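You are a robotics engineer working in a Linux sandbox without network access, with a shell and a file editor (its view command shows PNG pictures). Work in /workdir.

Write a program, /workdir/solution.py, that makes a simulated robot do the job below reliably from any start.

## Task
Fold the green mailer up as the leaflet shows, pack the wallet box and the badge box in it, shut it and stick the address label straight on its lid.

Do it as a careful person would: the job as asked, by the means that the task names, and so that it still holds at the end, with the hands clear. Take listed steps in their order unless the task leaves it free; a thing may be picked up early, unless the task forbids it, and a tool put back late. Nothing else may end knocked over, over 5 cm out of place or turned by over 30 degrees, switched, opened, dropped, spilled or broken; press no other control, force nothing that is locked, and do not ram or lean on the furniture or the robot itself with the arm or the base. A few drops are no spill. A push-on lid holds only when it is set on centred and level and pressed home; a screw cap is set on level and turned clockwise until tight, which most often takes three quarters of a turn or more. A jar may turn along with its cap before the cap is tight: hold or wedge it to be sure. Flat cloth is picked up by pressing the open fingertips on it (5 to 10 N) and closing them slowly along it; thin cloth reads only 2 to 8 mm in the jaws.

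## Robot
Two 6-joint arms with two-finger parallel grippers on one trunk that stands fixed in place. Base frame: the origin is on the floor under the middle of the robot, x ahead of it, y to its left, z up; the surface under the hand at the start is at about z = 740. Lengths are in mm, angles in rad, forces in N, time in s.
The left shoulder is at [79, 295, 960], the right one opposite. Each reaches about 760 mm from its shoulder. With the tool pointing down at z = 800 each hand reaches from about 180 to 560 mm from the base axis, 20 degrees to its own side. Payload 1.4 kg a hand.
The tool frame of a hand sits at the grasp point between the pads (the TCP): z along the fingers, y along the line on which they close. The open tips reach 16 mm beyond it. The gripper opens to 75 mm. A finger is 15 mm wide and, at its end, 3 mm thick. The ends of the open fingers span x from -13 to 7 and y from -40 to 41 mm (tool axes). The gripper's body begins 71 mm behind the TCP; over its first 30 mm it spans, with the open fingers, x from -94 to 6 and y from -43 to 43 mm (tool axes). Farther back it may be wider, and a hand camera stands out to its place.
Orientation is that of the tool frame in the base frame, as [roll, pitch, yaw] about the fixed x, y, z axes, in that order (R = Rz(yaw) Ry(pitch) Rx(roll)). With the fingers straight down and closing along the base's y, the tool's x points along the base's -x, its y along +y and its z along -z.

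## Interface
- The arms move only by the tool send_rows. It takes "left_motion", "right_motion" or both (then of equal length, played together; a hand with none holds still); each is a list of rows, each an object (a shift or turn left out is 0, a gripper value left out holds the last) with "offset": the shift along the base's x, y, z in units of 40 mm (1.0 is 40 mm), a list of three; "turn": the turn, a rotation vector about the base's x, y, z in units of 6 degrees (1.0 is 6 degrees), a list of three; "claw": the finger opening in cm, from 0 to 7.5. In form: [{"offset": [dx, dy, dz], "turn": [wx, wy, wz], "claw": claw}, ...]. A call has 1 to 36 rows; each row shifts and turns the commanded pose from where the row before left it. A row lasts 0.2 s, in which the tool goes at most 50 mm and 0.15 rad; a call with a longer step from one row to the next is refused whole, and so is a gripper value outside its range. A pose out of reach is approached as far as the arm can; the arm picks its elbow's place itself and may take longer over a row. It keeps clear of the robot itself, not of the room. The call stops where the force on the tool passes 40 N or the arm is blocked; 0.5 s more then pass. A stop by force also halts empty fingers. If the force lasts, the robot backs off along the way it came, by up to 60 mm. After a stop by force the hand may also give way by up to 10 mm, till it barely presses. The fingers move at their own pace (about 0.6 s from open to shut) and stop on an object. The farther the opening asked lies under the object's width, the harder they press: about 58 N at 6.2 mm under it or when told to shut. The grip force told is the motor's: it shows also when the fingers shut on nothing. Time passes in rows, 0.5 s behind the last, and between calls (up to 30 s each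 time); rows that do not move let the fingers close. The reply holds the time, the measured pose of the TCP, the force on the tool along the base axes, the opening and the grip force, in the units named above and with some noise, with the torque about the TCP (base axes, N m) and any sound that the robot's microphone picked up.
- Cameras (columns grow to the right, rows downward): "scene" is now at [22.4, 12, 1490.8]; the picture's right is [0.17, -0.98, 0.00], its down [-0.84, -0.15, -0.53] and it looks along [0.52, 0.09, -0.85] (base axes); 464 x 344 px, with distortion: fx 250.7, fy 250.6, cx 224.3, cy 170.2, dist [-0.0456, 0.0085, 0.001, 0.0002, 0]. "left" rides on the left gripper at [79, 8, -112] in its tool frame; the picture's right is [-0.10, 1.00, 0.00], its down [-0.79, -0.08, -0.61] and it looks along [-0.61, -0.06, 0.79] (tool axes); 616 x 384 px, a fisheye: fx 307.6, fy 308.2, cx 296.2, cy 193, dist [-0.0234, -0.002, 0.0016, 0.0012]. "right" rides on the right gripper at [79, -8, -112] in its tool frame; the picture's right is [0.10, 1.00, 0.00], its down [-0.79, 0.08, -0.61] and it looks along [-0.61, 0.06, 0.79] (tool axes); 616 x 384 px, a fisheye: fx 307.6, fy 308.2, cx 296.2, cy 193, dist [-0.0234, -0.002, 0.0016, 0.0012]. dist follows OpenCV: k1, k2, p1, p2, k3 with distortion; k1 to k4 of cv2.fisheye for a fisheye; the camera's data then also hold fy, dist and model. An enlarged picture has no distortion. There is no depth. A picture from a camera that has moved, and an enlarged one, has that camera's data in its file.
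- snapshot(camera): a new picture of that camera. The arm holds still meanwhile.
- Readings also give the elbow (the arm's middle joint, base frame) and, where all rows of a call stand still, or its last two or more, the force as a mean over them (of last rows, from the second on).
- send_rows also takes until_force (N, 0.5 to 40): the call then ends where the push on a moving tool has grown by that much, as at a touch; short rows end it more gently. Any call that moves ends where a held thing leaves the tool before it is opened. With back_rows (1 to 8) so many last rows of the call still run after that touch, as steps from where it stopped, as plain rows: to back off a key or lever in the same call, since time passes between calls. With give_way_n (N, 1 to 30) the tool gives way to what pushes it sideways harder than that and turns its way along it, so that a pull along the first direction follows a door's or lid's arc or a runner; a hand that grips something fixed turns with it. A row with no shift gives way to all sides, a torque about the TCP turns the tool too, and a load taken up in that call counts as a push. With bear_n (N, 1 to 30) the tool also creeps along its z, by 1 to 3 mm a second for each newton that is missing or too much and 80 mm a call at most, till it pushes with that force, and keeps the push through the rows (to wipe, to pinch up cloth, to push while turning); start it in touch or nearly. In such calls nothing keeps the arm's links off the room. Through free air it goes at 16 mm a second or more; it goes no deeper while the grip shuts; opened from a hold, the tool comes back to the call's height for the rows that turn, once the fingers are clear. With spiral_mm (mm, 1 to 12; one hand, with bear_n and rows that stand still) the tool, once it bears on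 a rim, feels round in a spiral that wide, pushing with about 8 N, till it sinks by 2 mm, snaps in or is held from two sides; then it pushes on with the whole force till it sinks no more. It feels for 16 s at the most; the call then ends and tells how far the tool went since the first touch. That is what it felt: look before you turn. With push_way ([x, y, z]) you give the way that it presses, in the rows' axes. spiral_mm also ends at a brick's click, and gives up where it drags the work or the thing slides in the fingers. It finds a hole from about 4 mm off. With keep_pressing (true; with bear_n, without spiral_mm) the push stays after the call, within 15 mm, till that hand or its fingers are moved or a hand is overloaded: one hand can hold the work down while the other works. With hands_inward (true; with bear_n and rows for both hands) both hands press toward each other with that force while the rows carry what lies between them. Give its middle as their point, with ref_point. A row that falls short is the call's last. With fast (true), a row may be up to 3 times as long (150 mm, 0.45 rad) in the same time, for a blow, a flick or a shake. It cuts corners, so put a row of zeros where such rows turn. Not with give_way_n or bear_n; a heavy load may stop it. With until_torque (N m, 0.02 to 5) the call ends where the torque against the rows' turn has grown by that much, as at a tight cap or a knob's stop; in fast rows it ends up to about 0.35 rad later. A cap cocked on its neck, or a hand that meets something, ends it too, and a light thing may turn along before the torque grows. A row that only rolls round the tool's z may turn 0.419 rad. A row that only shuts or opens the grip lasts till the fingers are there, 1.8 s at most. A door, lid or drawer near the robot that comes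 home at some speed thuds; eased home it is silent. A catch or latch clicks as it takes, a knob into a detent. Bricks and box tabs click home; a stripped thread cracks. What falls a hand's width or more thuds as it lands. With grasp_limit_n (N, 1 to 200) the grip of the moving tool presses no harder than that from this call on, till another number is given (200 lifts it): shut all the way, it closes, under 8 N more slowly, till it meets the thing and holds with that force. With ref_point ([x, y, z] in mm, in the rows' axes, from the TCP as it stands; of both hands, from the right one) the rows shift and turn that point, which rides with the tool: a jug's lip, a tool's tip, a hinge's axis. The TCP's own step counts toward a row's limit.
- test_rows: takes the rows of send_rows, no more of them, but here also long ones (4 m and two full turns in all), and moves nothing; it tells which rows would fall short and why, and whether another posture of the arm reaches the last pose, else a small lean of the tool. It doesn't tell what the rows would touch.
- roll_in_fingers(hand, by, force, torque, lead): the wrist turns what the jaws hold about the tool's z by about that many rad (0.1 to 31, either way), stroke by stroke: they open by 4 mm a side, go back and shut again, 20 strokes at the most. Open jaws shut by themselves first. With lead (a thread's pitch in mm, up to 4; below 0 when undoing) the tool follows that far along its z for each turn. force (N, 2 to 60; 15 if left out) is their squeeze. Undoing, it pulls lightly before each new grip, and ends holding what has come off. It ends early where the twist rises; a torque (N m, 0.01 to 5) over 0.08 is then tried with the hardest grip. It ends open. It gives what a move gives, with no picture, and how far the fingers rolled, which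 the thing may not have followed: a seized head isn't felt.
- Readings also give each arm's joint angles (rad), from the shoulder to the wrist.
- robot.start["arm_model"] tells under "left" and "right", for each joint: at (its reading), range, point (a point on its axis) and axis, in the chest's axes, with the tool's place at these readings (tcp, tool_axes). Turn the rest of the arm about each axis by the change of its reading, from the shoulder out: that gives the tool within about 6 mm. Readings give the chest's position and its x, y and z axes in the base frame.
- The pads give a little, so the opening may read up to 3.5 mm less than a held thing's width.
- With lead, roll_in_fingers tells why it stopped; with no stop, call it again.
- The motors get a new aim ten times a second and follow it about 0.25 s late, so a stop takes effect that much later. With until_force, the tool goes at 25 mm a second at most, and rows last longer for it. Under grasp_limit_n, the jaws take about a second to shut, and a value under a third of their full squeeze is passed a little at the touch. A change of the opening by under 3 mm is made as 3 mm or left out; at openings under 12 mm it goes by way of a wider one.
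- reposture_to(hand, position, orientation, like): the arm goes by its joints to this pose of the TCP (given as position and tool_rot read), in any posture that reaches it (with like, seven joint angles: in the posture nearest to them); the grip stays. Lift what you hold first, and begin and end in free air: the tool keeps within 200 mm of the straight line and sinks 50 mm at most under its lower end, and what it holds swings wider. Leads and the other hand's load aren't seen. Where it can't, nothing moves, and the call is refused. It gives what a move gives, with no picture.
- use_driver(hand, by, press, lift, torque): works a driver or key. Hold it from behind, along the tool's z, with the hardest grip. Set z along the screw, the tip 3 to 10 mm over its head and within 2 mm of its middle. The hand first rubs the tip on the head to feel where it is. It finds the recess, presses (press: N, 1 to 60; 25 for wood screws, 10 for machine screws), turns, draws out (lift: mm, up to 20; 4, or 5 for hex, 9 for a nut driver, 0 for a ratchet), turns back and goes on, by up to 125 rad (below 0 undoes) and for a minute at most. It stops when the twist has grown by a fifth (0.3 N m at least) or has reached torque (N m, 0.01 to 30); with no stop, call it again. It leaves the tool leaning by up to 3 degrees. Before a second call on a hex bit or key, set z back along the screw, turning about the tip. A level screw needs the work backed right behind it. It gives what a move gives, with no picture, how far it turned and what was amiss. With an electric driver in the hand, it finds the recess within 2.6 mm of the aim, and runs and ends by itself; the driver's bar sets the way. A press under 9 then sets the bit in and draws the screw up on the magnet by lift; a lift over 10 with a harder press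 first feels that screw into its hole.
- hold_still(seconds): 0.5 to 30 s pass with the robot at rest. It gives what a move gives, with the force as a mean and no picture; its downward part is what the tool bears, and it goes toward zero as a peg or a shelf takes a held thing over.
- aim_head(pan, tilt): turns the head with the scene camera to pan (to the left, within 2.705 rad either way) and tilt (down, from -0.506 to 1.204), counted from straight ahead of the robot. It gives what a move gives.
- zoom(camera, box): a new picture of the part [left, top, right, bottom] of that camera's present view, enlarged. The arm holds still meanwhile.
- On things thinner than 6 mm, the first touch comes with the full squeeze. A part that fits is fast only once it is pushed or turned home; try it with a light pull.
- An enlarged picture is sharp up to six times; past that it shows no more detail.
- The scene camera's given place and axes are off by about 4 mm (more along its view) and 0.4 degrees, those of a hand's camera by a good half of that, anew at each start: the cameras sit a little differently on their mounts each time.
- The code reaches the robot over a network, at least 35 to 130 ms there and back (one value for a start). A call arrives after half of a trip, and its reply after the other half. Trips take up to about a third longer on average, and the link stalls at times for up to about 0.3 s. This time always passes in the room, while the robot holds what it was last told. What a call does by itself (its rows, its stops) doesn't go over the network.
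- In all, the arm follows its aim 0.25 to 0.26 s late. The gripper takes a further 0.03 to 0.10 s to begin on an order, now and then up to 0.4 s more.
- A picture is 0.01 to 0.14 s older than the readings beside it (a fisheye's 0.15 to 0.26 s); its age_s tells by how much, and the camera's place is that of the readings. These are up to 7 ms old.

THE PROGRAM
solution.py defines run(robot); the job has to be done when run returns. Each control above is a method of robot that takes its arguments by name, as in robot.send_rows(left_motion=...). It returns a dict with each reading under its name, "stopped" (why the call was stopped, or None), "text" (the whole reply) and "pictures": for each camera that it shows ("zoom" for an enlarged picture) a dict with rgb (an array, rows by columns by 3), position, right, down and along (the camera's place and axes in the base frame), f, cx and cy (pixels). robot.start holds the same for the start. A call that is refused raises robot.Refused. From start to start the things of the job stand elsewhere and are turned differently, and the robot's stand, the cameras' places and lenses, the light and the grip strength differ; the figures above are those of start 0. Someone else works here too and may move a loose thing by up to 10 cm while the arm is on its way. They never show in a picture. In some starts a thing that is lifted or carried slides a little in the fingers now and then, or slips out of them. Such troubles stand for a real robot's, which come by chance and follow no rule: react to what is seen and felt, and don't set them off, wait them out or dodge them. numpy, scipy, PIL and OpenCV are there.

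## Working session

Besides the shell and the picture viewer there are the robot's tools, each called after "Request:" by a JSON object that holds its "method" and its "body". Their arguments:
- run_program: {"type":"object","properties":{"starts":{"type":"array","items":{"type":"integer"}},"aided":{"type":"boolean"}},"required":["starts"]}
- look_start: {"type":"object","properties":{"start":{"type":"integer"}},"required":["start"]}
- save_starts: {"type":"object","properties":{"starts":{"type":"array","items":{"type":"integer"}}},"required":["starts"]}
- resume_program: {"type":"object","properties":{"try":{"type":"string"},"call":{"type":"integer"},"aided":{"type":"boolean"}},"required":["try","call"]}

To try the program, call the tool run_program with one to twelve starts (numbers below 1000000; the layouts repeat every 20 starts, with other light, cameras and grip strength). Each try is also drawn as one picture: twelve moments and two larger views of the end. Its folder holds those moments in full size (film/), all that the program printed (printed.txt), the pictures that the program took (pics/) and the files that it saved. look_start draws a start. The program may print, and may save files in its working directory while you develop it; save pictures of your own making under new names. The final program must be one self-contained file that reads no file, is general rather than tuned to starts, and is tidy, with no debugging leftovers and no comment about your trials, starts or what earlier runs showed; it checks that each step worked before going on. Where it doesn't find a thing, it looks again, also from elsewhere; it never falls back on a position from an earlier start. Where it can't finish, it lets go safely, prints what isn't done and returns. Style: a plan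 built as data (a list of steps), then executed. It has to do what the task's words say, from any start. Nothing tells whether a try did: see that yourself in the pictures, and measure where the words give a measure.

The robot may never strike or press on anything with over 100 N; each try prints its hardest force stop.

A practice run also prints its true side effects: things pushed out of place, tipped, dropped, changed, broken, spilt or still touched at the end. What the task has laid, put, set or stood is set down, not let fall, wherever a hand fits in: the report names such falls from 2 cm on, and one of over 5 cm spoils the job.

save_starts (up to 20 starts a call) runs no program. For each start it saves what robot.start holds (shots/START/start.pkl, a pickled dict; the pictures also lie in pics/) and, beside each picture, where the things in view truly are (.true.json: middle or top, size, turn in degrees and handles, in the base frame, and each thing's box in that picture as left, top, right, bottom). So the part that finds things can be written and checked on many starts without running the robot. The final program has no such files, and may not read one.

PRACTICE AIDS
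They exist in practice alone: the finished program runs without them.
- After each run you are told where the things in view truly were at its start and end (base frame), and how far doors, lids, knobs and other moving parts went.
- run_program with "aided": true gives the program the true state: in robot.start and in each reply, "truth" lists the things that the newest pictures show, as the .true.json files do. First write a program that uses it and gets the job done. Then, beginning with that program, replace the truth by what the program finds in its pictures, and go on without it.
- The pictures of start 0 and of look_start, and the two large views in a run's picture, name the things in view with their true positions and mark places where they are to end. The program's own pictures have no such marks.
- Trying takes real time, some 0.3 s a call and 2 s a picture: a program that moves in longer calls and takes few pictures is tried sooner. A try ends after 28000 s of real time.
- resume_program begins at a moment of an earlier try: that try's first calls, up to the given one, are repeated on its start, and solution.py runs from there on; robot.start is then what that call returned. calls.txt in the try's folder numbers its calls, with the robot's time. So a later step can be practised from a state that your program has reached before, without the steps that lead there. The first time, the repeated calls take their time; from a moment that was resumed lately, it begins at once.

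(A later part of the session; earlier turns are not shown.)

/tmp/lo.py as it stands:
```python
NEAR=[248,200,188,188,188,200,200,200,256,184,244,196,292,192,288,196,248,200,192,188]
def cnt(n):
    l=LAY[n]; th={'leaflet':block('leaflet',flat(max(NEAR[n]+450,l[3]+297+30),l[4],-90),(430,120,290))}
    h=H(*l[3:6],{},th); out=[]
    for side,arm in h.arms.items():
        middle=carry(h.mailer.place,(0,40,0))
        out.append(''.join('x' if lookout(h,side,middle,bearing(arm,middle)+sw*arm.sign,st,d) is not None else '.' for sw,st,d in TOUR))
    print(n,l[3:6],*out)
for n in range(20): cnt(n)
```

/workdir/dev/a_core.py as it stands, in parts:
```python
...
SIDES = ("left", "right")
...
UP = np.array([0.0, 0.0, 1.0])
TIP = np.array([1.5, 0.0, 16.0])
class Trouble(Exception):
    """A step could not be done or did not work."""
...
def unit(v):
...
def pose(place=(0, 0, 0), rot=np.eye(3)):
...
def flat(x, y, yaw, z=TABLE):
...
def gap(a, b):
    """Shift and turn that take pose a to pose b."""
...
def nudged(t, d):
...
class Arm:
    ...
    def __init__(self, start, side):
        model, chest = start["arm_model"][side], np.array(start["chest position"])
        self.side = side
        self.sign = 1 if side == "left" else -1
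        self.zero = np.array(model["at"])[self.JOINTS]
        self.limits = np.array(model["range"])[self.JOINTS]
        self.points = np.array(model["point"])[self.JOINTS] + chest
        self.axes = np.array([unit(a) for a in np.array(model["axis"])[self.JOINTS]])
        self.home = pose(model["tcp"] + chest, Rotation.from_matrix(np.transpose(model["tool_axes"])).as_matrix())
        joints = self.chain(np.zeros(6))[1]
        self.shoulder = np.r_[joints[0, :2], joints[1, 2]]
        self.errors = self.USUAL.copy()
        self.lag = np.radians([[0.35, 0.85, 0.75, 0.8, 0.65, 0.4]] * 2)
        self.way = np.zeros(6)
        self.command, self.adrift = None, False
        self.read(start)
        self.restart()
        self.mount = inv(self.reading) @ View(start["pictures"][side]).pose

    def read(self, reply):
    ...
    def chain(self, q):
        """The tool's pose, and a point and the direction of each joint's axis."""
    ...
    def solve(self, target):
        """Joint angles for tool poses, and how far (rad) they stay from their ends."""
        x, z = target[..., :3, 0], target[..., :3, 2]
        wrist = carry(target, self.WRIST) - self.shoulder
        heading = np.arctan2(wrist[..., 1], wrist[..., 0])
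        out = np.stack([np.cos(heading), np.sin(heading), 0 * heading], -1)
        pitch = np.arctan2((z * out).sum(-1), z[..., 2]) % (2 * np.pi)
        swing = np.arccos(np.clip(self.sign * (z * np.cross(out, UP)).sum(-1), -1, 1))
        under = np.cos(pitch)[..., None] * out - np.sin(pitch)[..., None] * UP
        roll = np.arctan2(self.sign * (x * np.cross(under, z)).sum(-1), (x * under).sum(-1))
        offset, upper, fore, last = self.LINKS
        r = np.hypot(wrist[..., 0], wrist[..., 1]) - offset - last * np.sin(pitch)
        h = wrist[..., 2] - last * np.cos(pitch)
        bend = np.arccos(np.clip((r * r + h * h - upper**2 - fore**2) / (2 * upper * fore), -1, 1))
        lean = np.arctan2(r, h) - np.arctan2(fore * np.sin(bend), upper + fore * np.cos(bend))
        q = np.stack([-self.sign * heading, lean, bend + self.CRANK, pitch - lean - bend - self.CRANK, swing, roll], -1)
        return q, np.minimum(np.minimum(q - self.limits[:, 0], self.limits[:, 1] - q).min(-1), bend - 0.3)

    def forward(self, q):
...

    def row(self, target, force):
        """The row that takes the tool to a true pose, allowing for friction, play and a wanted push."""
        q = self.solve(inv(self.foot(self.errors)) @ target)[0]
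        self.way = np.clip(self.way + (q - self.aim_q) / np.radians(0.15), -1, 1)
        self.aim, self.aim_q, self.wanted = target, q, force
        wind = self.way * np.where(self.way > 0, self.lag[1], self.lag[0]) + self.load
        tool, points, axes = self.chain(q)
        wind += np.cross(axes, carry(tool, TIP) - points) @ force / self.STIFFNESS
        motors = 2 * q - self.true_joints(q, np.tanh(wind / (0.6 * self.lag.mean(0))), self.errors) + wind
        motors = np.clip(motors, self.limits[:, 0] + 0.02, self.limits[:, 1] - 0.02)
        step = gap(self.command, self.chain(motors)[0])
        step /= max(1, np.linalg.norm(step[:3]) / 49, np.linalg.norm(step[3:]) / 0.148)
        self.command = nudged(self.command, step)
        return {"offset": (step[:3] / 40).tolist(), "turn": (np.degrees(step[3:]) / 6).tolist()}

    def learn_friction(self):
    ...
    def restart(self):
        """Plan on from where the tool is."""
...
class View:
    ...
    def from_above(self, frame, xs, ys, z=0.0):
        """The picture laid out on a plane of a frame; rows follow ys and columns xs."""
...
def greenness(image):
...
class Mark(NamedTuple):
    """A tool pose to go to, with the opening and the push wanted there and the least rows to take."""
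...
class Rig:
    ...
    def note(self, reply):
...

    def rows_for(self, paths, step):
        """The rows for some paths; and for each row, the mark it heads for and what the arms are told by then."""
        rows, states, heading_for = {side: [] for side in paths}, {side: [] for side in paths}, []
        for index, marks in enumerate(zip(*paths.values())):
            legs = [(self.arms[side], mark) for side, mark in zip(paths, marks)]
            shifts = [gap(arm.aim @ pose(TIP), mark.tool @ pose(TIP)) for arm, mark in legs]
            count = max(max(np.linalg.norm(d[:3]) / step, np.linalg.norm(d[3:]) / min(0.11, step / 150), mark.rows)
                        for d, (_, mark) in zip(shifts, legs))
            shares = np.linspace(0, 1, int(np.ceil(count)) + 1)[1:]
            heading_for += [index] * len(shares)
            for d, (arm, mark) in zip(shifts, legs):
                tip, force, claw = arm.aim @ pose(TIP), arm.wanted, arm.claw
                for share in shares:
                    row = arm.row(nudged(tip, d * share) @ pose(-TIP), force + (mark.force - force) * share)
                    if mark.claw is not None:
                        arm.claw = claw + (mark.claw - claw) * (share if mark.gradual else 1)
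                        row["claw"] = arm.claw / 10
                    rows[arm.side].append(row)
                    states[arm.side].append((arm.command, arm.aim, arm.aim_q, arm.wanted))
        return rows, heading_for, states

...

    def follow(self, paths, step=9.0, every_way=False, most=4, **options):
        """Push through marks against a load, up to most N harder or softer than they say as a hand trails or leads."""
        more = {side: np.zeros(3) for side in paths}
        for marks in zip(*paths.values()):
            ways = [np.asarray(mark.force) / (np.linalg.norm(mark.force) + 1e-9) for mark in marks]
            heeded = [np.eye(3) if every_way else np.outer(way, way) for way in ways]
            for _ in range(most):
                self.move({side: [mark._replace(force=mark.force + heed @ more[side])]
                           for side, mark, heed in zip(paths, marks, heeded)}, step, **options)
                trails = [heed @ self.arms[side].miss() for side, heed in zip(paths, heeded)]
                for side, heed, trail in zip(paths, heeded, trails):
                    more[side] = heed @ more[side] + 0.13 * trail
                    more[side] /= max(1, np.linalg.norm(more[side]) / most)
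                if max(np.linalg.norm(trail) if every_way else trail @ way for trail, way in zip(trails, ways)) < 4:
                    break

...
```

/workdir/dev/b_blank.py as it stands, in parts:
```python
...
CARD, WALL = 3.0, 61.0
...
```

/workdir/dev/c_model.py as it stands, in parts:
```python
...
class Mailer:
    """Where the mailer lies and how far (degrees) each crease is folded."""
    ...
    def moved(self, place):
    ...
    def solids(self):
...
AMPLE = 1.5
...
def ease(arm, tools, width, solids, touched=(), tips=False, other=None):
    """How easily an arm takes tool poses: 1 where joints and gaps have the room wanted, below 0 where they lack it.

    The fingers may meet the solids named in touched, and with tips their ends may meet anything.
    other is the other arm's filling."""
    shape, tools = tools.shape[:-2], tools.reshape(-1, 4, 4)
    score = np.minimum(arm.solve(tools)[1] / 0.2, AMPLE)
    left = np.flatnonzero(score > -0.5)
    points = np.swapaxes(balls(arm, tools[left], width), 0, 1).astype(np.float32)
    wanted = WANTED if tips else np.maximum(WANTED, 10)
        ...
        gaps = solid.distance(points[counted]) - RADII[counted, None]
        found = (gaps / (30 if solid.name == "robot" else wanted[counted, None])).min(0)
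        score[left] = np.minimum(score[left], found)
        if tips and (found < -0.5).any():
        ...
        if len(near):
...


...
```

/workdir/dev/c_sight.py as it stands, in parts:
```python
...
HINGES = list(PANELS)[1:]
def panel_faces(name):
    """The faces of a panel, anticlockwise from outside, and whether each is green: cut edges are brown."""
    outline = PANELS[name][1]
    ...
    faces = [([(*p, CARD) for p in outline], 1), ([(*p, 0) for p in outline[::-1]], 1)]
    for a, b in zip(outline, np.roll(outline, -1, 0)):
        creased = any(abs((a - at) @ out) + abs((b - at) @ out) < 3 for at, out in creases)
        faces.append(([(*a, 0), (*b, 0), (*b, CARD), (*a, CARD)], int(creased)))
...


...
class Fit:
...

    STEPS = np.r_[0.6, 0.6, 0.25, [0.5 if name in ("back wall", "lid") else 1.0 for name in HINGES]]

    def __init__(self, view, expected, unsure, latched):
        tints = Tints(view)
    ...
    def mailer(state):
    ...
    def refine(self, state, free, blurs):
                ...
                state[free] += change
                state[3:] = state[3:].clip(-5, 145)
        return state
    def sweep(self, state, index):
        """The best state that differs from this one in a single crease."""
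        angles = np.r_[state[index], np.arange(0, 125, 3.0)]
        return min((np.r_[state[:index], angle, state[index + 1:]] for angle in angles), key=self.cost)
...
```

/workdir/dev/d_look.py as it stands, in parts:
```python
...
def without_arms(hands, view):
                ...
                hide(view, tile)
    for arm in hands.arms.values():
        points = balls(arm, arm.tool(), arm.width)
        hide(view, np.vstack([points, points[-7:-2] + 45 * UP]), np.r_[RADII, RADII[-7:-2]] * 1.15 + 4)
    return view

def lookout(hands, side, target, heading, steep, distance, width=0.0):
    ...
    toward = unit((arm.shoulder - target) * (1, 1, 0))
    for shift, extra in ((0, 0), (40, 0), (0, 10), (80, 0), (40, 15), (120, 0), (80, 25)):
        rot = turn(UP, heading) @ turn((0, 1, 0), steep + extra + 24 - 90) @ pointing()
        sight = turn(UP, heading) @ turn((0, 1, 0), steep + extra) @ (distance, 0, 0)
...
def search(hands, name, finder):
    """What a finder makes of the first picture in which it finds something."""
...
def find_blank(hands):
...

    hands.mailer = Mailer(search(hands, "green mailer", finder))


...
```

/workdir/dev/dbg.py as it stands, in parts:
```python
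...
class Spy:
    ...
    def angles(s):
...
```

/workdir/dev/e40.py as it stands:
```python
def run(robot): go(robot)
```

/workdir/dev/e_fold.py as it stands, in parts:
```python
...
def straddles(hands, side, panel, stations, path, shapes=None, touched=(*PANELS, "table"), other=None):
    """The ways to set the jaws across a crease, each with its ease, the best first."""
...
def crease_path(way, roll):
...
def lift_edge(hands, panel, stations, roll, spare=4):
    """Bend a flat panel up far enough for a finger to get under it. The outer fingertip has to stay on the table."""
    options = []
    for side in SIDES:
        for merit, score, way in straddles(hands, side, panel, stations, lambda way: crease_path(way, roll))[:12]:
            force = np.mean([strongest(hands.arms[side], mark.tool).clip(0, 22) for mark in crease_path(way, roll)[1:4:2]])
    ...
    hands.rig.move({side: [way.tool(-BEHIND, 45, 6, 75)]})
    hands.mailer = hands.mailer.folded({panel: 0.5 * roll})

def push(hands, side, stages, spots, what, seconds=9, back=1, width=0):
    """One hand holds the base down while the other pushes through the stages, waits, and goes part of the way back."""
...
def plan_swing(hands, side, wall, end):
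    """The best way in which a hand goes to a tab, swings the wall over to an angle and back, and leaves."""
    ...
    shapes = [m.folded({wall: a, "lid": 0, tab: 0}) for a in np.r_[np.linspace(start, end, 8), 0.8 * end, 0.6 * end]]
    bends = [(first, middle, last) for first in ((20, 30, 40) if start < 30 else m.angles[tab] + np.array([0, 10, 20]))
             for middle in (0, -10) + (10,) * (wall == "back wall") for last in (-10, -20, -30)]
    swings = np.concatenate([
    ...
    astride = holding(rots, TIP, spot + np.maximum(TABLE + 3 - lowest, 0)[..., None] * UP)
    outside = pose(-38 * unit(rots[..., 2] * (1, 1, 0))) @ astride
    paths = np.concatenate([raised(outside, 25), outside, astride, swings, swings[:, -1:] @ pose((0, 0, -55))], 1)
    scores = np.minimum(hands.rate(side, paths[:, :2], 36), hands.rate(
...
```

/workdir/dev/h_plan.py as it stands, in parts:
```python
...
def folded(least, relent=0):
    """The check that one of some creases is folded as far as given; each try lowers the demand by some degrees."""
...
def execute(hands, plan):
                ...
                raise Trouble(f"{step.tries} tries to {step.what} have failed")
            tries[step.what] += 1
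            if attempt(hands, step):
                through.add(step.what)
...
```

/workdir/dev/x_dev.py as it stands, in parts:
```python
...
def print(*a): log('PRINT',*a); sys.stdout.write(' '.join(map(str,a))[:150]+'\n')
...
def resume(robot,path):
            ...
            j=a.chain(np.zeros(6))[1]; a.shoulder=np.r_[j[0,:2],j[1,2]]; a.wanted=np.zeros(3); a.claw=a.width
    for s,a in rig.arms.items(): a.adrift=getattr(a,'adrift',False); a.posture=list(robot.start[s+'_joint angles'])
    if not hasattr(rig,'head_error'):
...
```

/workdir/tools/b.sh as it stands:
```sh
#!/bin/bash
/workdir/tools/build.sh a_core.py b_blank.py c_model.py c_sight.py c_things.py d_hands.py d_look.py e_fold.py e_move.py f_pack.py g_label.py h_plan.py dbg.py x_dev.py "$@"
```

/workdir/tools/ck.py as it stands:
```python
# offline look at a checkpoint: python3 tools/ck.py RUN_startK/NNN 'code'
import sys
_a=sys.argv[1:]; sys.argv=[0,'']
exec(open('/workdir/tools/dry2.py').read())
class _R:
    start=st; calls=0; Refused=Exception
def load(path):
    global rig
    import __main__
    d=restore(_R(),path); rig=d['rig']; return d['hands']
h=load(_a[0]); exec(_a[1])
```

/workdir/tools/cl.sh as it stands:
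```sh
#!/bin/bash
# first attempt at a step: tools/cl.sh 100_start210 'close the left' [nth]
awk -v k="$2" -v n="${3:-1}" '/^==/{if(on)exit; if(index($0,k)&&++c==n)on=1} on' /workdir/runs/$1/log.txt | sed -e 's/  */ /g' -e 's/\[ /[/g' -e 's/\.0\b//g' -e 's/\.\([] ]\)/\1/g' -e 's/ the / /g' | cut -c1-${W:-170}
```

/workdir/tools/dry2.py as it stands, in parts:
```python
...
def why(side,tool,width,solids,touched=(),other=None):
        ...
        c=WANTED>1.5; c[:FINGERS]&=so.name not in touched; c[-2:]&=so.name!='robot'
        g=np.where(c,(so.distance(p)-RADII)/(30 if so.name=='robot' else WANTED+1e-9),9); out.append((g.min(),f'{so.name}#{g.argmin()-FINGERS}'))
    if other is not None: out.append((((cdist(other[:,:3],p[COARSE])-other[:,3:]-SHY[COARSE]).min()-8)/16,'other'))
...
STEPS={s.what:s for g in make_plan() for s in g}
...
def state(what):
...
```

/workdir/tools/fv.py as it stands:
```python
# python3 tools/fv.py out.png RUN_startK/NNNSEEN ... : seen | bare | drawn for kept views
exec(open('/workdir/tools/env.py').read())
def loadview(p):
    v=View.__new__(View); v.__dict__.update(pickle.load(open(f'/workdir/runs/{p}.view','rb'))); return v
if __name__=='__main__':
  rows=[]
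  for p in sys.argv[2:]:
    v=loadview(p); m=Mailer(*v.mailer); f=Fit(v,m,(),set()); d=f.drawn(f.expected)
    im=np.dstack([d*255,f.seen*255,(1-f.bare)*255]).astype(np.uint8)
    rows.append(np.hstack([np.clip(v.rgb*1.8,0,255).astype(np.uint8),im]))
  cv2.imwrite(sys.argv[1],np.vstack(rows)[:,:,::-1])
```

```bash
cd /workdir && python3 - <<'E'
p='dev/d_look.py'; s=open(p).read()
s=s.replace('''    for shift, extra in ((0, 0), (40, 0), (0, 10), (80, 0), (40, 15), (120, 0), (80, 25)):
''','''    for shift, extra in sorted(product(range(0, 161, 40), (0, 10, 25, -12, -24)), key=lambda by: by[0] + 5 * abs(by[1])):
''')
open(p,'w').write(s)
E
tools/b.sh e40.py >/dev/null; python3 tools/dry2.py "exec(open('/tmp/lo.py').read())"
python3 - <<'E'
import sys
sys.argv=[0]
exec(open('/workdir/tools/fv.py').read().replace("__name__=='__main__'","0"))
ims=[]
for p in ('109_start305/359SEEN','109_start312/096SEEN','109_start309/123SEEN'):
    v=loadview(p); m=Mailer(*v.mailer)
    im=v.from_above(m.place,np.arange(-100,100,0.25),np.arange(-30,30,0.25),3)
    g=greenness(im)<0.03
    for sgn,sl in ((-1,slice(40,200)),(1,slice(600,760))):
        ys,xs=np.nonzero(g[60:180,sl]); print(p,sgn,np.percentile((xs+sl.start)*.25-100,[3,50,97]),np.percentile((ys+60)*.25-30,[1,50,99]))
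E
```

```text
0 [420.  78. -69.] xxxxxxx xxxxxxx
1 [314. 115. -77.] xxxxxxx xxxxxxx
2 [ 255. -146.  -81.] xxxxxxx xxxxxxx
3 [ 290.  157. -114.] xxxxxxx xxxxxxx
4 [284.  62. -70.] xxxxxxx xxxxxxx
5 [334.  62. -57.] xxxxxxx xxxxxxx
6 [367.  -3. -54.] xxxxxxx xxxxxxx
7 [311. 195. -82.] xxxxxxx xxxxxxx
8 [450. 162. -56.] xxxxxxx xxxxxxx
9 [ 286.   32. -118.] xxxxxxx xxxxxxx
10 [395.  98. -80.] xxxxxxx xxxxxxx
11 [314.  54. -83.] xxxxxxx xxxxxxx
12 [ 448.    3. -117.] xxxxxxx xxxxxxx
13 [ 303.  -37. -111.] xxxxxxx xxxxxxx
14 [406.  57. -88.] xxxxxxx xxxxxxx
15 [ 342.  -30. -109.] xxxxxxx xxxxxxx
16 [ 437.   49. -114.] xxxxxxx xxxxxxx
17 [338. -30. -52.] xxxxxxx xxxxxxx
18 [297.  59. -92.] xxxxxxx xxxxxxx
19 [ 259.   60. -118.] xxxxxxx xxxxxxx
109_start305/359SEEN -1 [-90.  -76.8 -74.8] [-14.8  -4.2   7.5]
109_start305/359SEEN 1 [75. 77. 79.] [-14.2  -2.    7.8]
109_start312/096SEEN -1 [-79.2 -76.2 -73.2] [-13.   -2.2   8.2]
109_start312/096SEEN 1 [74.  77.2 80.5] [-13.2  -2.8   8.5]
109_start309/123SEEN -1 [-78.5 -76.8 -74.8] [-10.2  -1.    7.8]
109_start309/123SEEN 1 [74.8 76.8 78.5] [-10.5  -1.5   7.5]
```

```bash
cd /workdir && cat > /tmp/q.py <<'E'
def show(h,x,y,yaw,wall='front wall'):
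    h.mailer=h.mailer.moved(flat(x,y,yaw))
    for side in SIDES:
        for end in (142,134,125):
            sc,path,shapes=plan_swing(h,side,wall,end)
            if sc>0.5: break
        print(side,end,round(sc,2))
        for i in (0,1,2,3,6,10,13):
            print('   ',i,why(side,path[i],36,h.solids(),('right front ear','left front ear','front wall')),h.arms[side].solve(path[i])[0].round(2))
E
python3 tools/ck.py 109_start303/212 "exec(open('/tmp/q.py').read()); show(h,420,16,-98)"; python3 tools/ck.py 109_start309/184 "exec(open('/tmp/q.py').read()); show(h,413,20,-94)"; sed -n '203,206p;215,218p' runs/109_start303/calls.txt; W=140 tools/cl.sh 109_start303 'stand the front wall' 3
```

```text
left 134 0.69
    0 lean57 az-150 robot#15:1.07 J3:1.84 [-0.1  0.5  2.7 -0.7  0.7  0.9]
    1 lean57 az-150 robot#15:1.07 table#-36:1.12 [-0.1  0.7  2.7 -0.8  0.7  0.9]
    2 lean57 az-150 table#-36:1.12 robot#15:1.70 [ 0.1  0.7  2.6 -0.9  0.8  1. ]
    3 lean57 az-150 table#-36:1.26 robot#15:1.79 [ 0.1  0.7  2.6 -0.9  0.8  1. ]
    6 lean46 az-176 table#8:1.39 left inner wall#7:2.10 [0.1 0.7 2.2 0.1 0.8 1.3]
    10 lean49 az145 J6:0.69 left wing#15:0.99 [0.1 1.  1.5 1.1 0.8 1.9]
    13 lean45 az179 J5:3.73 wallet box#8:4.76 [-0.1  0.6  2.   0.6  0.8  1.2]
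right 142 0.52
    0 lean44 az-24 J3:0.85 robot#11:1.07 [ 0.6  0.2  2.9 -0.6  1.2 -1.9]
    1 lean44 az-24 robot#17:0.52 J3:0.83 [ 0.6  0.4  2.9 -0.8  1.2 -1.9]
    2 lean44 az-24 robot#17:0.81 J6:1.41 [ 0.7  0.4  2.8 -0.8  1.2 -1.8]
    3 lean44 az-24 robot#17:1.17 J6:1.40 [ 0.7  0.4  2.7 -0.7  1.2 -1.8]
    6 lean59 az-8 table#15:1.14 J3:2.54 [ 0.4  0.5  2.5 -0.5  0.7 -1. ]
    10 lean65 az11 right back ear#-5:0.56 right wing#7:0.67 [ 0.2  0.9  1.8  0.5  0.4 -0.5]
    13 lean60 az-9 J3:2.58 table#15:3.08 [ 0.2  0.3  2.5 -0.2  0.6 -1.1]
left 125 0.46
    0 lean44 az-145 robot#15:0.46 J3:1.70 [ 0.1  0.3  2.7 -0.4  1.   0.7]
    1 lean44 az-145 robot#15:0.46 J3:1.67 [ 0.1  0.4  2.7 -0.6  1.   0.7]
    2 lean44 az-145 robot#15:1.18 J3:2.13 [ 0.2  0.5  2.6 -0.6  1.1  0.8]
    3 lean44 az-145 robot#15:1.35 J3:2.25 [ 0.2  0.4  2.6 -0.5  1.1  0.8]
    6 lean44 az-175 table#8:1.77 left inner wall#8:1.97 [0.1 0.6 2.2 0.1 0.8 1.3]
    10 lean51 az150 table#6:0.79 left wing#15:0.95 [0.1 1.  1.6 1.  0.8 1.7]
    13 lean45 az-177 J5:3.77 table#8:4.90 [-0.1  0.6  2.2  0.4  0.8  1.2]
right 125 0.46
    0 lean44 az-21 J6:0.46 robot#8:1.20 [ 0.5  0.2  2.9 -0.6  1.1 -2. ]
    1 lean44 az-21 J6:0.46 robot#17:0.59 [ 0.5  0.4  2.9 -0.8  1.1 -2. ]
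    2 lean44 az-21 robot#17:0.85 J6:0.93 [ 0.6  0.4  2.8 -0.7  1.2 -1.9]
    3 lean44 az-21 J6:0.93 robot#17:1.19 [ 0.6  0.4  2.7 -0.7  1.2 -1.9]
    6 lean58 az-4 feeder#15:1.46 table#15:1.76 [ 0.4  0.4  2.5 -0.4  0.7 -1.3]
    10 lean58 az4 right wing#6:0.96 table#15:2.33 [ 0.2  0.7  2.   0.1  0.6 -0.5]
    13 lean59 az-4 feeder#15:0.71 label#15:1.57 [ 0.2  0.3  2.5 -0.1  0.6 -1.4]
203 562.5 s send_rows
204 565.3 s send_rows
205 567.4 s send_rows
206 569.4 s send_rows
215 606.0 s send_rows
216 608.9 s send_rows
217 610.8 s send_rows
218 612.8 s send_rows
== 224 stand front wall up t0 cpu84
 need swing front wall up 0.68
226 bear r 170,-5,-3 m-5,5,6 f0,1,-22 w66 
229 swing l -102,-29,31 m5,-4,-3 f1,2,-3 w2 FW=132 LBE=-1 LFE=-17 LOW=1 LWT=-0 M=[431,14,743]-99 RIW=0 ROW=-3 RWT=1 t1
231 swing l -136,-63,70 m0,2,2 f-2,0,1 w30 LFE=-4 LOW=0 M=[431,14,742]-99 RLW=1 RWT=-0 t0
233 clear r 167,-2,43 m0,-2,0 f0,0,1 w67 BW=73 FW=78 TF=-0
SEEN FW=77? LFE=-4 [425 15] -99 [431, 14, 742] -99 fit 5,5
```

View /workdir/runs/109_start303/film.png

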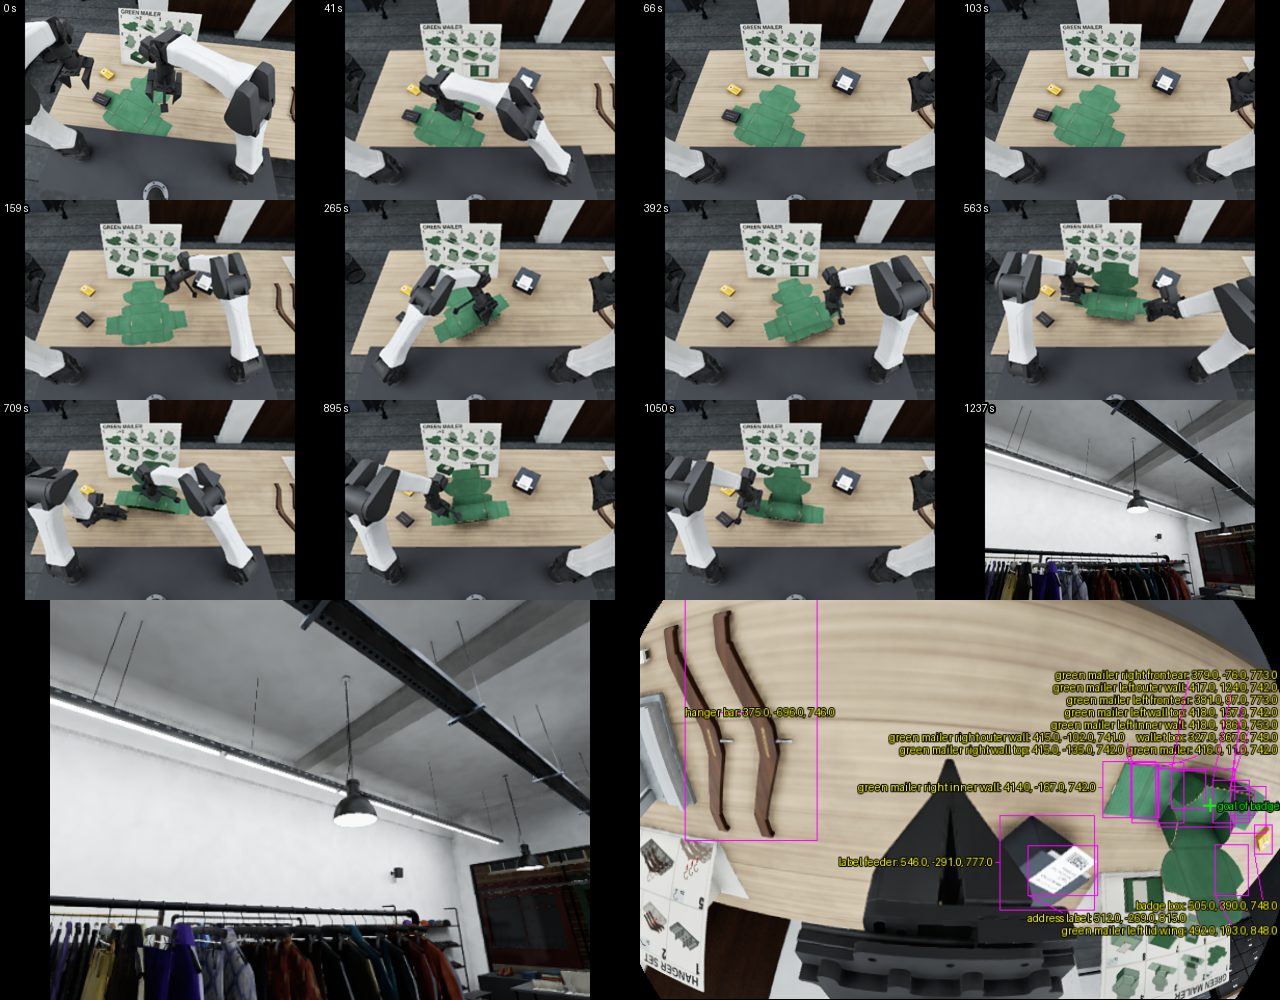

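```bash
cd /workdir && grep -h "would meet" runs/09[0-9]_*/log.txt runs/10[0-9]_*/log.txt | grep '!' | sed 's/.*(row [0-9]*: //' | sed 's/; short.*//' | sort | uniq -c; grep -l "passed its limit" runs/099_*/log.txt runs/10[0-9]_*/log.txt | while read f; do echo $f; grep -B40 "^   ! .*passed its limit" $f | grep -E "^==|^   ! .*passed" | cut -c1-110; done
```

```text
      3 the arm would meet the other arm
     16 the arm would meet the robot's body
runs/099_start100/log.txt
== 357 close the left side t0 cpu253
== 382 close the left side t0 cpu273
   ! 390 ['stopped in row 4 (right hand): the force on the tool passed its limit at 40 N (the readings are fro
runs/099_start107/log.txt
== 0 find the things and where the hands truly are t0 cpu0
== 38 slide the wallet box aside t0 cpu7
== 55 slide the badge box aside t0 cpu12
== 68 crease the front wall t0 cpu17
   ! 75 ['stopped in row 9 (left hand): the force on the tool passed its limit at 40 N (the readings are from 
== 120 stand the back wall up t0 cpu39
== 145 stand the front wall up t0 cpu58
   ! 163 ['stopped in row 7 (left hand): the force on the tool passed its limit at 40 N (the readings are from
runs/099_start108/log.txt
== 508 press the lid home t1790 cpu246
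== 518 lay the label on the lid t1831 cpu257
   ! 522 ['stopped in row 18 (right hand): the force on the tool passed its limit at 40 N (the readings are fr
runs/099_start118/log.txt
== 42 slide the wallet box aside t0 cpu9
== 55 slide the badge box aside t0 cpu13
== 70 crease the front wall t0 cpu18
   ! 89 ['stopped in row 11 (left hand): the force on the tool passed its limit at 40 N (the readings are from
runs/100_start217/log.txt
== 448 pack the wallet box t0 cpu252
== 463 pack the badge box t0 cpu257
== 476 pack the badge box t0 cpu259
   ! 482 ['stopped in row 3 (left hand): the force on the tool passed its limit at 40 N (the readings are from
runs/100_start218/log.txt
== 55 slide the badge box aside t0 cpu13
== 68 crease the front wall t0 cpu17
   ! 90 ['stopped in row 13 (left hand): the force on the tool passed its limit at 40 N (the readings are from
runs/102_start210/log.txt
   ! 388 ['stopped in row 9 (left hand): the force on the tool passed its limit at 40 N (the readings are from
runs/109_start300/log.txt
== 0 find the things and where the hands truly are t0 cpu0
== 38 slide the wallet box aside t0 cpu6
== 56 crease the front wall t0 cpu9
   ! 63 ['stopped in row 9 (left hand): the force on the tool passed its limit at 40 N (the readings are from 
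runs/109_start303/log.txt
== 173 stand the front wall up t0 cpu64
   ! 205 ['stopped in row 8 (right hand): the force on the tool passed its limit at 46 N (the readings are fro
== 212 stand the front wall up t0 cpu80
   ! 217 ['stopped in row 7 (right hand): the force on the tool passed its limit at 47 N (the readings are fro
runs/109_start310/log.txt
== 51 slide the badge box aside t0 cpu9
== 69 crease the front wall t0 cpu12
   ! 92 ['stopped in row 5 (left hand): the force on the tool passed its limit at 40 N (the readings are from 
```

```bash
cd /workdir && python3 - <<'E'
def sub(p,a,b):
    s=open(p).read(); assert s.count(a)==1,(p,a,s.count(a)); open(p,'w').write(s.replace(a,b))
A='dev/a_core.py'
sub(A,'''        self.command, self.adrift = None, False
''','''        self.command, self.adrift, self.shunned = None, False, []
''')
sub(A,'''        return q, np.minimum(np.minimum(q - self.limits[:, 0], self.limits[:, 1] - q).min(-1), bend - 0.3)
''','''        return q, np.minimum(np.minimum(q - self.limits[:, 0], self.limits[:, 1] - q).min(-1), 1.21 - np.abs(bend - 1.51))
''')
sub(A,'''    def row(self, target, force):
        """The row that takes the tool to a true pose, allowing for friction, play and a wanted push."""''','''    def order(self, target, force):
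        """The command that takes the tool to a true pose, allowing for friction, play and a wanted push."""''')
sub(A,'''        motors = np.clip(motors, self.limits[:, 0] + 0.02, self.limits[:, 1] - 0.02)
        step = gap(self.command, self.chain(motors)[0])
        step /= max(1, np.linalg.norm(step[:3]) / 49, np.linalg.norm(step[3:]) / 0.148)
        self.command = nudged(self.command, step)
        return {"offset": (step[:3] / 40).tolist(), "turn": (np.degrees(step[3:]) / 6).tolist()}
''','''        return self.chain(np.clip(motors, self.limits[:, 0] + 0.02, self.limits[:, 1] - 0.02))[0]

    def row(self, command, claw):
        """The row that leads toward a command."""
        step = gap(self.command, command)
        step /= max(1, np.linalg.norm(step[:3]) / 49, np.linalg.norm(step[3:]) / 0.148)
        self.command = nudged(self.command, step)
        self.trail.append(self.command)
        row = {"offset": (step[:3] / 40).tolist(), "turn": (np.degrees(step[3:]) / 6).tolist()}
        return row if claw is None else row | {"claw": claw / 10}

    def fall_short(self, row, lack):
        """A call has ended in a row, short of its end by so many mm and degrees."""
        back = gap(self.trail[row], self.trail[row - 1])
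        sizes = np.array([np.linalg.norm(back[:3]), np.degrees(np.linalg.norm(back[3:]))])
        self.command = nudged(self.trail[row], back * min(1, sizes @ lack / (sizes @ sizes + 1e-9)))
        self.adrift = True
''')
s=open(A).read()
i=s.index('    def rows_for(self, paths, step):'); j=s.index('    def follow(self')
s=s[:i]+'''    def orders_for(self, paths, step):
        """For each row of some paths: each arm's command and opening with what it aims at, and the mark headed for."""
        orders, heading_for = {side: [] for side in paths}, []
        for index, marks in enumerate(zip(*paths.values())):
            legs = [(self.arms[side], mark) for side, mark in zip(paths, marks)]
            shifts = [gap(arm.aim @ pose(TIP), mark.tool @ pose(TIP)) for arm, mark in legs]
            count = max(max(np.linalg.norm(d[:3]) / step, np.linalg.norm(d[3:]) / min(0.11, step / 150), mark.rows)
                        for d, (_, mark) in zip(shifts, legs))
            shares = np.linspace(0, 1, int(np.ceil(count)) + 1)[1:]
            heading_for += [index] * len(shares)
            for d, (arm, mark) in zip(shifts, legs):
                tip, force, claw = arm.aim @ pose(TIP), arm.wanted, arm.claw
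                for share in shares:
                    command = arm.order(nudged(tip, d * share) @ pose(-TIP), force + (mark.force - force) * share)
                    if mark.claw is not None:
                        arm.claw = claw + (mark.claw - claw) * (share if mark.gradual else 1)
                    orders[arm.side].append((command, None if mark.claw is None else arm.claw,
                                             arm.aim, arm.aim_q, arm.wanted))
        return orders, heading_for

    def move(self, paths, step=30.0, slips=0, **options):
        """Take each named hand through its marks, at most step mm a row; the hands reach their marks together.

        A call ends where something slides out of the jaws; so many slips are part of the move, which then goes on.
        It also goes on after rows that fall short by little."""
        paths = {side: [mark if isinstance(mark, Mark) else Mark(mark) for mark in path]
                 for side, path in paths.items()}
        for side, path in paths.items():
            if self.arms[side].solve(np.array([mark.tool for mark in path]))[1].min() < -0.25:
                raise Trouble(f"the {side} hand can't reach that far")
        (orders, heading_for), sent = self.orders_for(paths, step), 0
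        while sent < len(heading_for):
            motions = {}
            for arm in (self.arms[side] for side in paths):
                arm.trail = [arm.command]
                motions[arm.side + "_motion"] = [arm.row(*order[:2]) for order in orders[arm.side][sent:sent + 36]]
            reply = self.note(self.robot.send_rows(**motions, **options))
            if reply["stopped"]:
                holds = {side: Mark(arm.aim, force=arm.wanted, rows=4) for side, arm in self.arms.items()}
                for arm in self.arms.values():
                    arm.command, arm.adrift = arm.reading, True
                    arm.read(reply)
                    arm.restart()
                slip = re.search(r"row (\\d+).*left the tool", reply["stopped"])
                if not (slip and slips):
                    self.give_up(paths, reply["stopped"])
                rest = {side: path[heading_for[sent + int(slip[1]) - 1]:] for side, path in paths.items()}
                waiting = {side: [hold] * len(next(iter(rest.values()))) for side, hold in holds.items()}
                return self.move(waiting | rest, step, slips - 1, **options)
            short = re.search(r"(left|right) hand out of reach.*?row (\\d+).*short by ([\\d.]+) mm and ([\\d.]+) rad",
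                              reply["text"])
            sent += int(short[2]) if short else 36
            if short:
                lack = np.array([float(short[3]), np.degrees(float(short[4]))])
                for side in paths:
                    self.arms[side].fall_short(int(short[2]), lack * (side == short[1]))
                    self.arms[side].read(reply)
                if lack @ (1, 2) > 22 + 2 * np.linalg.norm(self.arms[short[1]].wanted):
                    for arm in (self.arms[side] for side in paths):
                        arm.aim, arm.aim_q, arm.wanted = orders[arm.side][sent - 1][2:]
                    self.give_up(paths, "cut short, with the " + short[0])

    def give_up(self, sides, why):
        """End a move that can't go on, and mark the postures so that another try takes others."""
        for side in sides:
            self.arms[side].shunned.append(self.arms[side].q)
        raise Trouble("a move was " + why)

'''+s[j:]
open(A,'w').write(s)
sub(A,"self.command, self.adrift, self.shunned = None, False, []","self.command, self.adrift, self.trail, self.shunned = None, False, [], []")
M='dev/c_model.py'
sub(M,'''    score = np.minimum(arm.solve(tools)[1] / 0.2, AMPLE)
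''','''    q, room = arm.solve(tools)
    score = np.min([np.minimum(room / 0.2, AMPLE)] + [0.2 + np.abs(q - bad).max(1) / 0.4 for bad in arm.shunned], 0)
''')
sub(M,'''        found = (gaps / (30 if solid.name == "robot" else wanted[counted, None])).min(0)
''','''        found = ((gaps - 8) / 24 if solid.name == "robot" else gaps / wanted[counted, None]).min(0)
''')
H='dev/h_plan.py'
sub(H,'''            tries[step.what] += 1
''','''            for arm in hands.arms.values():
                arm.shunned = arm.shunned if tries[step.what] else []
            tries[step.what] += 1
''')
L='dev/d_look.py'
sub(L,'''    hands.mailer = Mailer(search(hands, "green mailer", finder))
''','''    hands.near = None
    hands.mailer = Mailer(search(hands, "green mailer", finder))
''')
S='dev/c_sight.py'
sub(S,'''    for a, b in zip(outline, np.roll(outline, -1, 0)):
        creased''','''    if name == "base":
        faces += [([(x + a, b, CARD + 0.1) for a, b in ((-2, -9), (2, -9), (2, 8), (-2, 8))], 0) for x in (-77, 77)]
    for a, b in zip(outline, np.roll(outline, -1, 0)):
        creased''')
sub(S,'''and whether each is green: cut edges are brown."""''','''and whether each is green: cut edges and slots aren't."""''')
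sub(S,'''    STEPS = np.r_[0.6, 0.6, 0.25, [0.5 if name in ("back wall", "lid") else 1.0 for name in HINGES]]
''','''    STEPS = np.r_[0.6, 0.6, 0.25, [0.5 if name in ("back wall", "lid") else 1.0 for name in HINGES]]
    LEAST = np.array([-4 if "wall" in name else -24 for name in HINGES])
''')
sub(S,"state[3:] = state[3:].clip(-5, 145)","state[3:] = state[3:].clip(self.LEAST, 145)")
sub(S,"np.arange(0, 125, 3.0)]","np.arange(self.LEAST[index - 3] // 6 * 6 + 6, 125, 3.0)]")
F='dev/e_fold.py'
sub(F,'''    bends = [(first, middle, last) for first in ((20, 30, 40) if start < 30 else m.angles[tab] + np.array([0, 10, 20]))
''','''    steep = max(m.angles[tab] - 22, 0) * (start < 30)
    bends = [(first, middle, last) for first in (20 + steep / 2 if start < 30 else m.angles[tab]) + np.array([0, 10, 20])
''')
sub(F,'''    outside = pose(-38 * unit(rots[..., 2] * (1, 1, 0))) @ astride
''','''    outside = pose(38 * unit(np.tan(np.radians(steep)) * UP - unit(rots[..., 2] * (1, 1, 0)))) @ astride
''')
sub(F,'''    options = []
    for side in SIDES:
        for merit, score, way in straddles(hands, side, panel, stations, lambda way: crease_path(way, roll))[:12]:''','''    options, roll = [], roll - 0.5 * max(hands.mailer.angles[panel], 0)
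    for side in SIDES:
        for merit, score, way in straddles(hands, side, panel, stations, lambda way: crease_path(way, roll))[:12]:''')
sub(F,'''    hands.mailer = hands.mailer.folded({panel: 0.5 * roll})''','''    hands.mailer = hands.mailer.folded({panel: 0.5 * (roll + hands.mailer.angles[panel])})''')
E
grep -n "latched=\|shunned" dev/x_dev.py tools/dry2.py | head; sed -i "s/for s,a in rig.arms.items(): a.adrift=getattr(a,'adrift',False);/for s,a in rig.arms.items(): a.shunned=getattr(a,'shunned',[]); a.adrift=getattr(a,'adrift',False);/" dev/x_dev.py; sed -i 's/    global rig$/    global rig/; s/d=restore(_R(),path); rig=d\[.rig.\]; return/d=restore(_R(),path); rig=d["rig"]; [setattr(a,"shunned",[]) for a in rig.arms.values()]; return/' tools/ck.py; sed -i "s#(so.distance(p)-RADII)/(30 if so.name=='robot' else WANTED+1e-9)#(so.distance(p)-RADII-8*(so.name=='robot'))/(24 if so.name=='robot' else WANTED+1e-9)#" tools/dry2.py; tools/b.sh e40.py; grep -h "out of reach" runs/109_start304/log.txt | head -2; nproc
```

```text
dev/x_dev.py:103:    h.latched=getattr(h,'latched',set(n for s in SIDES if h.mailer.angles[s+' outer wall']>80 for n in (*closed_side(s),'front wall','back wall'))); h.mailer=h.mailer.folded(dict.fromkeys(h.latched,89)); h.room=AMPLE; h.pinch=getattr(h,'pinch',None); h.floor=getattr(h,'floor',CARD); h.near=getattr(h,'near',290); h.left=getattr(h,'left',594)
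tools/dry2.py:8:    h=Hands(rig,Mailer(flat(x,y,yaw),ang)); h.latched={n for s in SIDES if ang.get(s+' outer wall',0)>80 for n in squared(s)}; h.near=190; h.left=600; h.things=dict(things)
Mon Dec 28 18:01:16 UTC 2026
   ! 161 ["left hand out of reach, approached as far as the arm can: row 8 (row 8: the arm would meet the robot's body; short by 7.0 mm and 0.035 rad)"]
   ! 162 ["left hand out of reach, approached as far as the arm can: row 1 (row 1: the arm would meet the robot's body; short by 7.0 mm and 0.017 rad)"]
2
```

```bash
cd /workdir && cat dev/g_label.py dev/c_things.py tools/env.py
```

```text
# ---------------------------------------------------------------- the label

class Pinch:
    """The jaws on the label's free end, in its frame, with the fingers turned from its length by a slant."""

    def __init__(self, slant, face):
        self.slant, self.along = slant, turn(UP, slant) @ (0, 1, 0)
        self.point = np.array([14 * np.sin(np.radians(slant)), -28.5, 0])
        self.grip = hand(self.point, self.along, face * np.cross(self.along, UP))

    def tool(self, pitch, height=0.0, back=0.0, width=0.0):
        """The pose with the fingers pitched down and the lower fingertip at a height over the pinch."""
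        tipped = about(self.point, np.cross(UP, self.along), pitch)
        return pose(height * UP - back * self.along + width / 2 * tipped[:3, 2]) @ tipped @ self.grip

    def picking(self, pitch):
        under = 14 * np.tan(np.radians(pitch)) + 6
        width = max((under + 10) / np.cos(np.radians(pitch)), 26)
        steps = [(-under, 40, width), (-under, 0, width), (-2, 0, width), (0, 0, 0), (15, -4, 0), (35, -9, 0), (70, -19, 0)]
        return np.array([self.tool(pitch, *step) for step in steps]), [step[2] for step in steps]

    def laying(self, pitch):
        hover = 82 * np.sin(np.radians(pitch)) + 10
        return np.array([self.tool(pitch, *step) for step in ((hover + 25, 0), (hover, 0), (5, 0), (9, 0), (9, 24), (35, 28))])


def best_pitch(hands, frame, paths, widths, touched=()):
    """The merit and the ease of the best of some paths of the right hand, which get steeper, and its index."""
    scores = hands.rate("right", frame @ np.array(paths), widths, touched=touched)
    merits = np.minimum(scores, 0.8) - 0.06 * np.arange(len(paths))
    return merits.max(), scores[merits.argmax()], merits.argmax()


def plan_label(hands):
    """The best pinch for both taking the label and laying it, with the ease and the hand's pitch for each."""
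    options, picks, lays = [], (20, 30, 40, 50), (20, 28, 36)
    for pinch in [hands.pinch] if hands.pinch else [Pinch(slant, face) for slant in range(-75, 76, 15) for face in (1, -1)]:
        paths, widths = zip(*map(pinch.picking, picks))
        picking = best_pitch(hands, hands.label, paths, np.max(widths, 0), ("feeder", "label"))
        if picking[1] > -0.3:
            laying = best_pitch(hands, hands.mailer.place @ ON_LID, list(map(pinch.laying, lays)), 0, ("lid", "flap", "front wall"))
            options.append((min(picking[0], laying[0]) + 0.3 * (picking[0] + laying[0]) - abs(pinch.slant) / 400,
                            min(picking[1], laying[1]), pinch, picks[picking[2]], lays[laying[2]]))
    return max(options, key=lambda option: option[0], default=(0, -1, None, 0, 0))[1:]


def take_label(hands, pinch, pitch):
    """Pinch the label's free end and peel it off the feeder."""
    rig, (path, widths) = hands.rig, pinch.picking(pitch)
    hands.travel("right", hands.label @ path[0], widths[0])
    place = close_look(hands, rig.scene, block("label", hands.label, LABEL), "white")
    if place is None or np.linalg.norm(gap(place, hands.label)) > 8:
        raise Trouble("the label isn't where it was")
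    behind, under, touch, shut, *peel = hands.label @ path
    rig.settle("right", 2, 2)
    rig.move({"right": [under, touch, Mark(shut, 0, rows=8, gradual=True), Mark(shut, rows=3)]}, step=6, grasp_limit_n=25)
    hands.pinch = pinch
    hands.things.pop("label", None)
    rig.move({"right": peel}, step=5)


def aim_label(hands, hover):
    """With the label held over the lid: see how it lies in the fingers, and give the motion that puts it right."""
    rig, fix = hands.rig, np.eye(4)
    corners = carry(inv(hands.pinch.grip), block("label", pose(), LABEL).corners()[:4])
    meant = carry(hover, corners)
    for _ in range(3):
        rig.move({"right": [fix @ hover]}, step=8)
        rig.settle("right")
        tool = hands.arms["right"].tool()
        close = without_arms(hands, rig.zoom(rig.scene, carry(tool, corners), 12))
        seen, share = match(close, Tints(close).votes("white"), corners, tool)
        if share < 0.2:
            hands.pinch = None
            raise Trouble("the label isn't between the fingers")
        found = carry(seen, corners)
        shift, skew = (meant - found).mean(0) * (1, 1, 0), np.degrees(np.cross(unit(found[1] - found[0]), unit(meant[1] - meant[0]))[2])
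        fix = pose(shift) @ about(found.mean(0), UP, skew) @ fix
        if np.linalg.norm(shift) < 2 and abs(skew) < 1:
            break
    return fix


def lay_label(hands):
    """Lay the label on the lid, and let it go once the other hand holds it down."""
    rig = hands.rig
    score, pinch, pick, lay = plan_label(hands)
    hands.need(score, "take the label to the lid")
    path = hands.mailer.place @ ON_LID @ pinch.laying(lay)
    hold, room = hands.find_hold("left", [(12, 17)], [], filling(hands.arms["right"], path[2:]) + (0, 0, 0, 6), 30)
    hands.need(room, "hold the label down")
    if hands.pinch is None:
        take_label(hands, pinch, pick)
    hands.travel("right", path[0])
    _, _, down, opened, away, off = aim_label(hands, path[1]) @ path
    hands.travel("left", raised(hold.tool, 55), hold.claw)
    rig.move({"right": [down], "left": [raised(hold.tool, 25)]}, step=4)
    hands.pinch = None
    try:
        hands.bear("left", hold.tool, 8)
    finally:
        rig.move({"right": [Mark(down, 8, rows=3), opened, away, off]}, step=4, slips=1)
    hands.draw_back("right")
    hands.let_go("left")


def smooth_label(hands):
    """Dab the label down all over, from its middle outward, while the other hand keeps the mailer still."""
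    spots = sorted(((x, y) for x in range(-24, 25, 12) for y in np.linspace(-37, 37, 7)), key=np.linalg.norm)
    places = carry(hands.label, np.c_[spots, np.zeros(len(spots))])
    hold, room = hands.find_hold("left", [(-55, 0)], [], np.c_[places + 10 * UP, np.full(len(spots), 8)], 50)
    rots = ROTATIONS[ROTATIONS[:, 2, 2] < -0.75]
    scores = hands.rate("right", np.stack([hand_on(rots, place) for place in places[-4:]], 1), 0,
                        other=filling(hands.arms["left"], hold.tool, 50))
    best = (np.minimum(scores, 0.8) - rots[:, 2, 2]).argmax()
    hands.need(min(room, scores[best]), "smooth the label")
    tools = [hand_on(rots[best], place) for place in places]
    hands.press("left", hold, 10)
    hands.travel("right", raised(tools[0], 20))
    hands.rig.move({"right": [mark for tool in tools for mark in (
        raised(tool, 9), raised(tool, 7), Mark(tool, force=-7 * UP, rows=2), Mark(tool, force=-7 * UP), Mark(raised(tool, 9), rows=2))]}, step=20)


# ---------------------------------------------------------------- seeing the other things

GOODS = {"wallet box": (85, 52, 18), "badge box": (80, 45, 17)}
COLOURS = {"wallet box": "dark", "badge box": "yellow"}
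LABEL, FEEDER = (60, 85, 0), (120, 118, 75)
ON_LID = pose((12, 0, WALL))
CELL = 4.0
XS, YS = np.arange(-100, 1100, CELL), np.arange(-850, 950, CELL)


def laid_out(view, image, z=TABLE):
    """An image of a view's size laid out on a level plane; rows follow YS and columns XS."""
    x, y = np.meshgrid(XS, YS)
    return np.nan_to_num(sample(image.astype(np.float32), view.project(np.stack([x, y, 0 * x + z], -1))))


def hide(view, points, radii=None):
    """Note that balls, or else the hull of the points, cover part of a view."""
    at = view.project(points).clip(-5000, 5000).astype(np.int32)
    if radii is None:
        cv2.fillConvexPoly(view.hidden, cv2.convexHull(at), 1)
        return
    depths = carry(inv(view.pose), points)[:, 2]
    for place, depth, radius in zip(at.tolist(), depths, radii):
        if depth > radius:
            cv2.circle(view.hidden, place, int(view.focal[0] * radius / depth + 1), 1, -1)


def spot(layers, yaws, z=TABLE):
    """Slide and turn outlines over laid-out votes. Gives the best pose and its score, which is 1 at most."""
    half = int(max(np.linalg.norm(outline, axis=1).max() for _, outline in layers) / CELL) + 5
    best = (-1.0, None)
    for yaw in yaws:
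        total = 0
        for votes, outline in layers:
            shape = np.zeros((2 * half + 1,) * 2, np.uint8)
            cv2.fillPoly(shape, [np.round(outline @ flat(0, 0, yaw)[:2, :2].T / CELL + half).astype(np.int32)], 1)
            stamp = shape - 0.7 * (cv2.dilate(shape, np.ones((7, 7))) - shape)
            total = total + cv2.matchTemplate(votes, stamp.astype(np.float32), cv2.TM_CCORR) / (shape + stamp * (stamp < 0) * -1).sum()
        _, score, _, (col, row) = cv2.minMaxLoc(total / len(layers))
        if score > best[0]:
            best = (score, flat(XS[col + half], YS[row + half], yaw, z))
    return best[::-1]


def match(view, votes, corners, guess):
    """Slide and turn a convex thing till it covers the most votes. Gives its pose and the mean vote on it."""
    def covered(place):
        shape = np.zeros(votes.shape, np.uint8)
        at = view.project(carry(place, corners)).clip(-2000, 2000)
        cv2.fillConvexPoly(shape, cv2.convexHull(np.round(at * 16).astype(np.int32)), 255, cv2.LINE_AA, 4)
        return (votes * shape).sum(), shape.sum() + 1

    moves = np.array([(x, y, 0, 0, 0, yaw / 45) for x in (0, -1, 1) for y in (0, -1, 1) for yaw in (0, -1, 1)])
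    for step in (8, 8, 4, 4, 2, 2, 1, 1, 0.5, 0.5, 0.25):
        guess = max((nudged(guess, move * step) for move in moves), key=lambda place: covered(place)[0])
    return guess, np.divide(*covered(guess))


def table_edges(view):
    """The x of the table's near edge and the y of its left one."""
    tints = Tints(view)
    top = laid_out(view, (tints.wood + tints.green + tints.yellow - 0.5) * tints.known)
    near = XS[top[np.abs(YS - 100) < 350][:, XS < 450].sum(0)[::-1].cumsum()[::-1].argmax()]
    return near, YS[YS > 0][top[YS > 0][:, np.abs(XS - near - 200) < 180].sum(1).cumsum().argmax()]


def spot_leaflet(view, blank):
    """The pose of the white leaflet that stands behind the flat blank, 60 mm behind its foot."""
    tints, within = Tints(view), (np.abs(XS - blank[0, 3] - 470) < 220) * (np.abs(YS - 50) < 550)[:, None]
    paper = np.minimum(4 * tints.white + tints.green, 1)
    votes = laid_out(view, (paper - 3 * (1 - paper) * tints.wood) * tints.known) * within
    return spot([(votes, block("leaflet", pose(), (420, 120, 0)).outline)], range(-102, -77, 3))


def spot_label(view, within):
    tints, top = Tints(view), TABLE + FEEDER[2]
    white, dark = (laid_out(view, (2 * tint - 1) * tints.known, top) * within for tint in (tints.white, tints.dark))
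    around = np.array([(-60, -19), (-32, -19), (-32, 44), (32, 44), (32, -19), (60, -19), (60, 99), (-60, 99)])
    return spot([(white, block("label", pose(), LABEL).outline), (dark, around)], range(-180, 180, 5), top)


def spot_box(view, name, within):
    size = GOODS[name]
    votes = laid_out(view, Tints(view).votes(COLOURS[name]), TABLE + size[2] / 2) * within
    return spot([(votes, block(name, pose(), size).outline)], range(0, 180, 6))
import os,sys,pickle,json,time
_cwd=os.getcwd(); os.chdir('/tmp')
exec(open('/workdir/solution.py').read())
os.chdir(_cwd)
def loadview(f):
    v=View.__new__(View); v.__dict__.update(pickle.load(open(f,'rb'))); return v
def picview(f):
    d=json.load(open(f.replace('.png','.json'))); d['rgb']=cv2.imread(f)[:,:,::-1].copy(); return View(d)
import builtins; print=builtins.print
```

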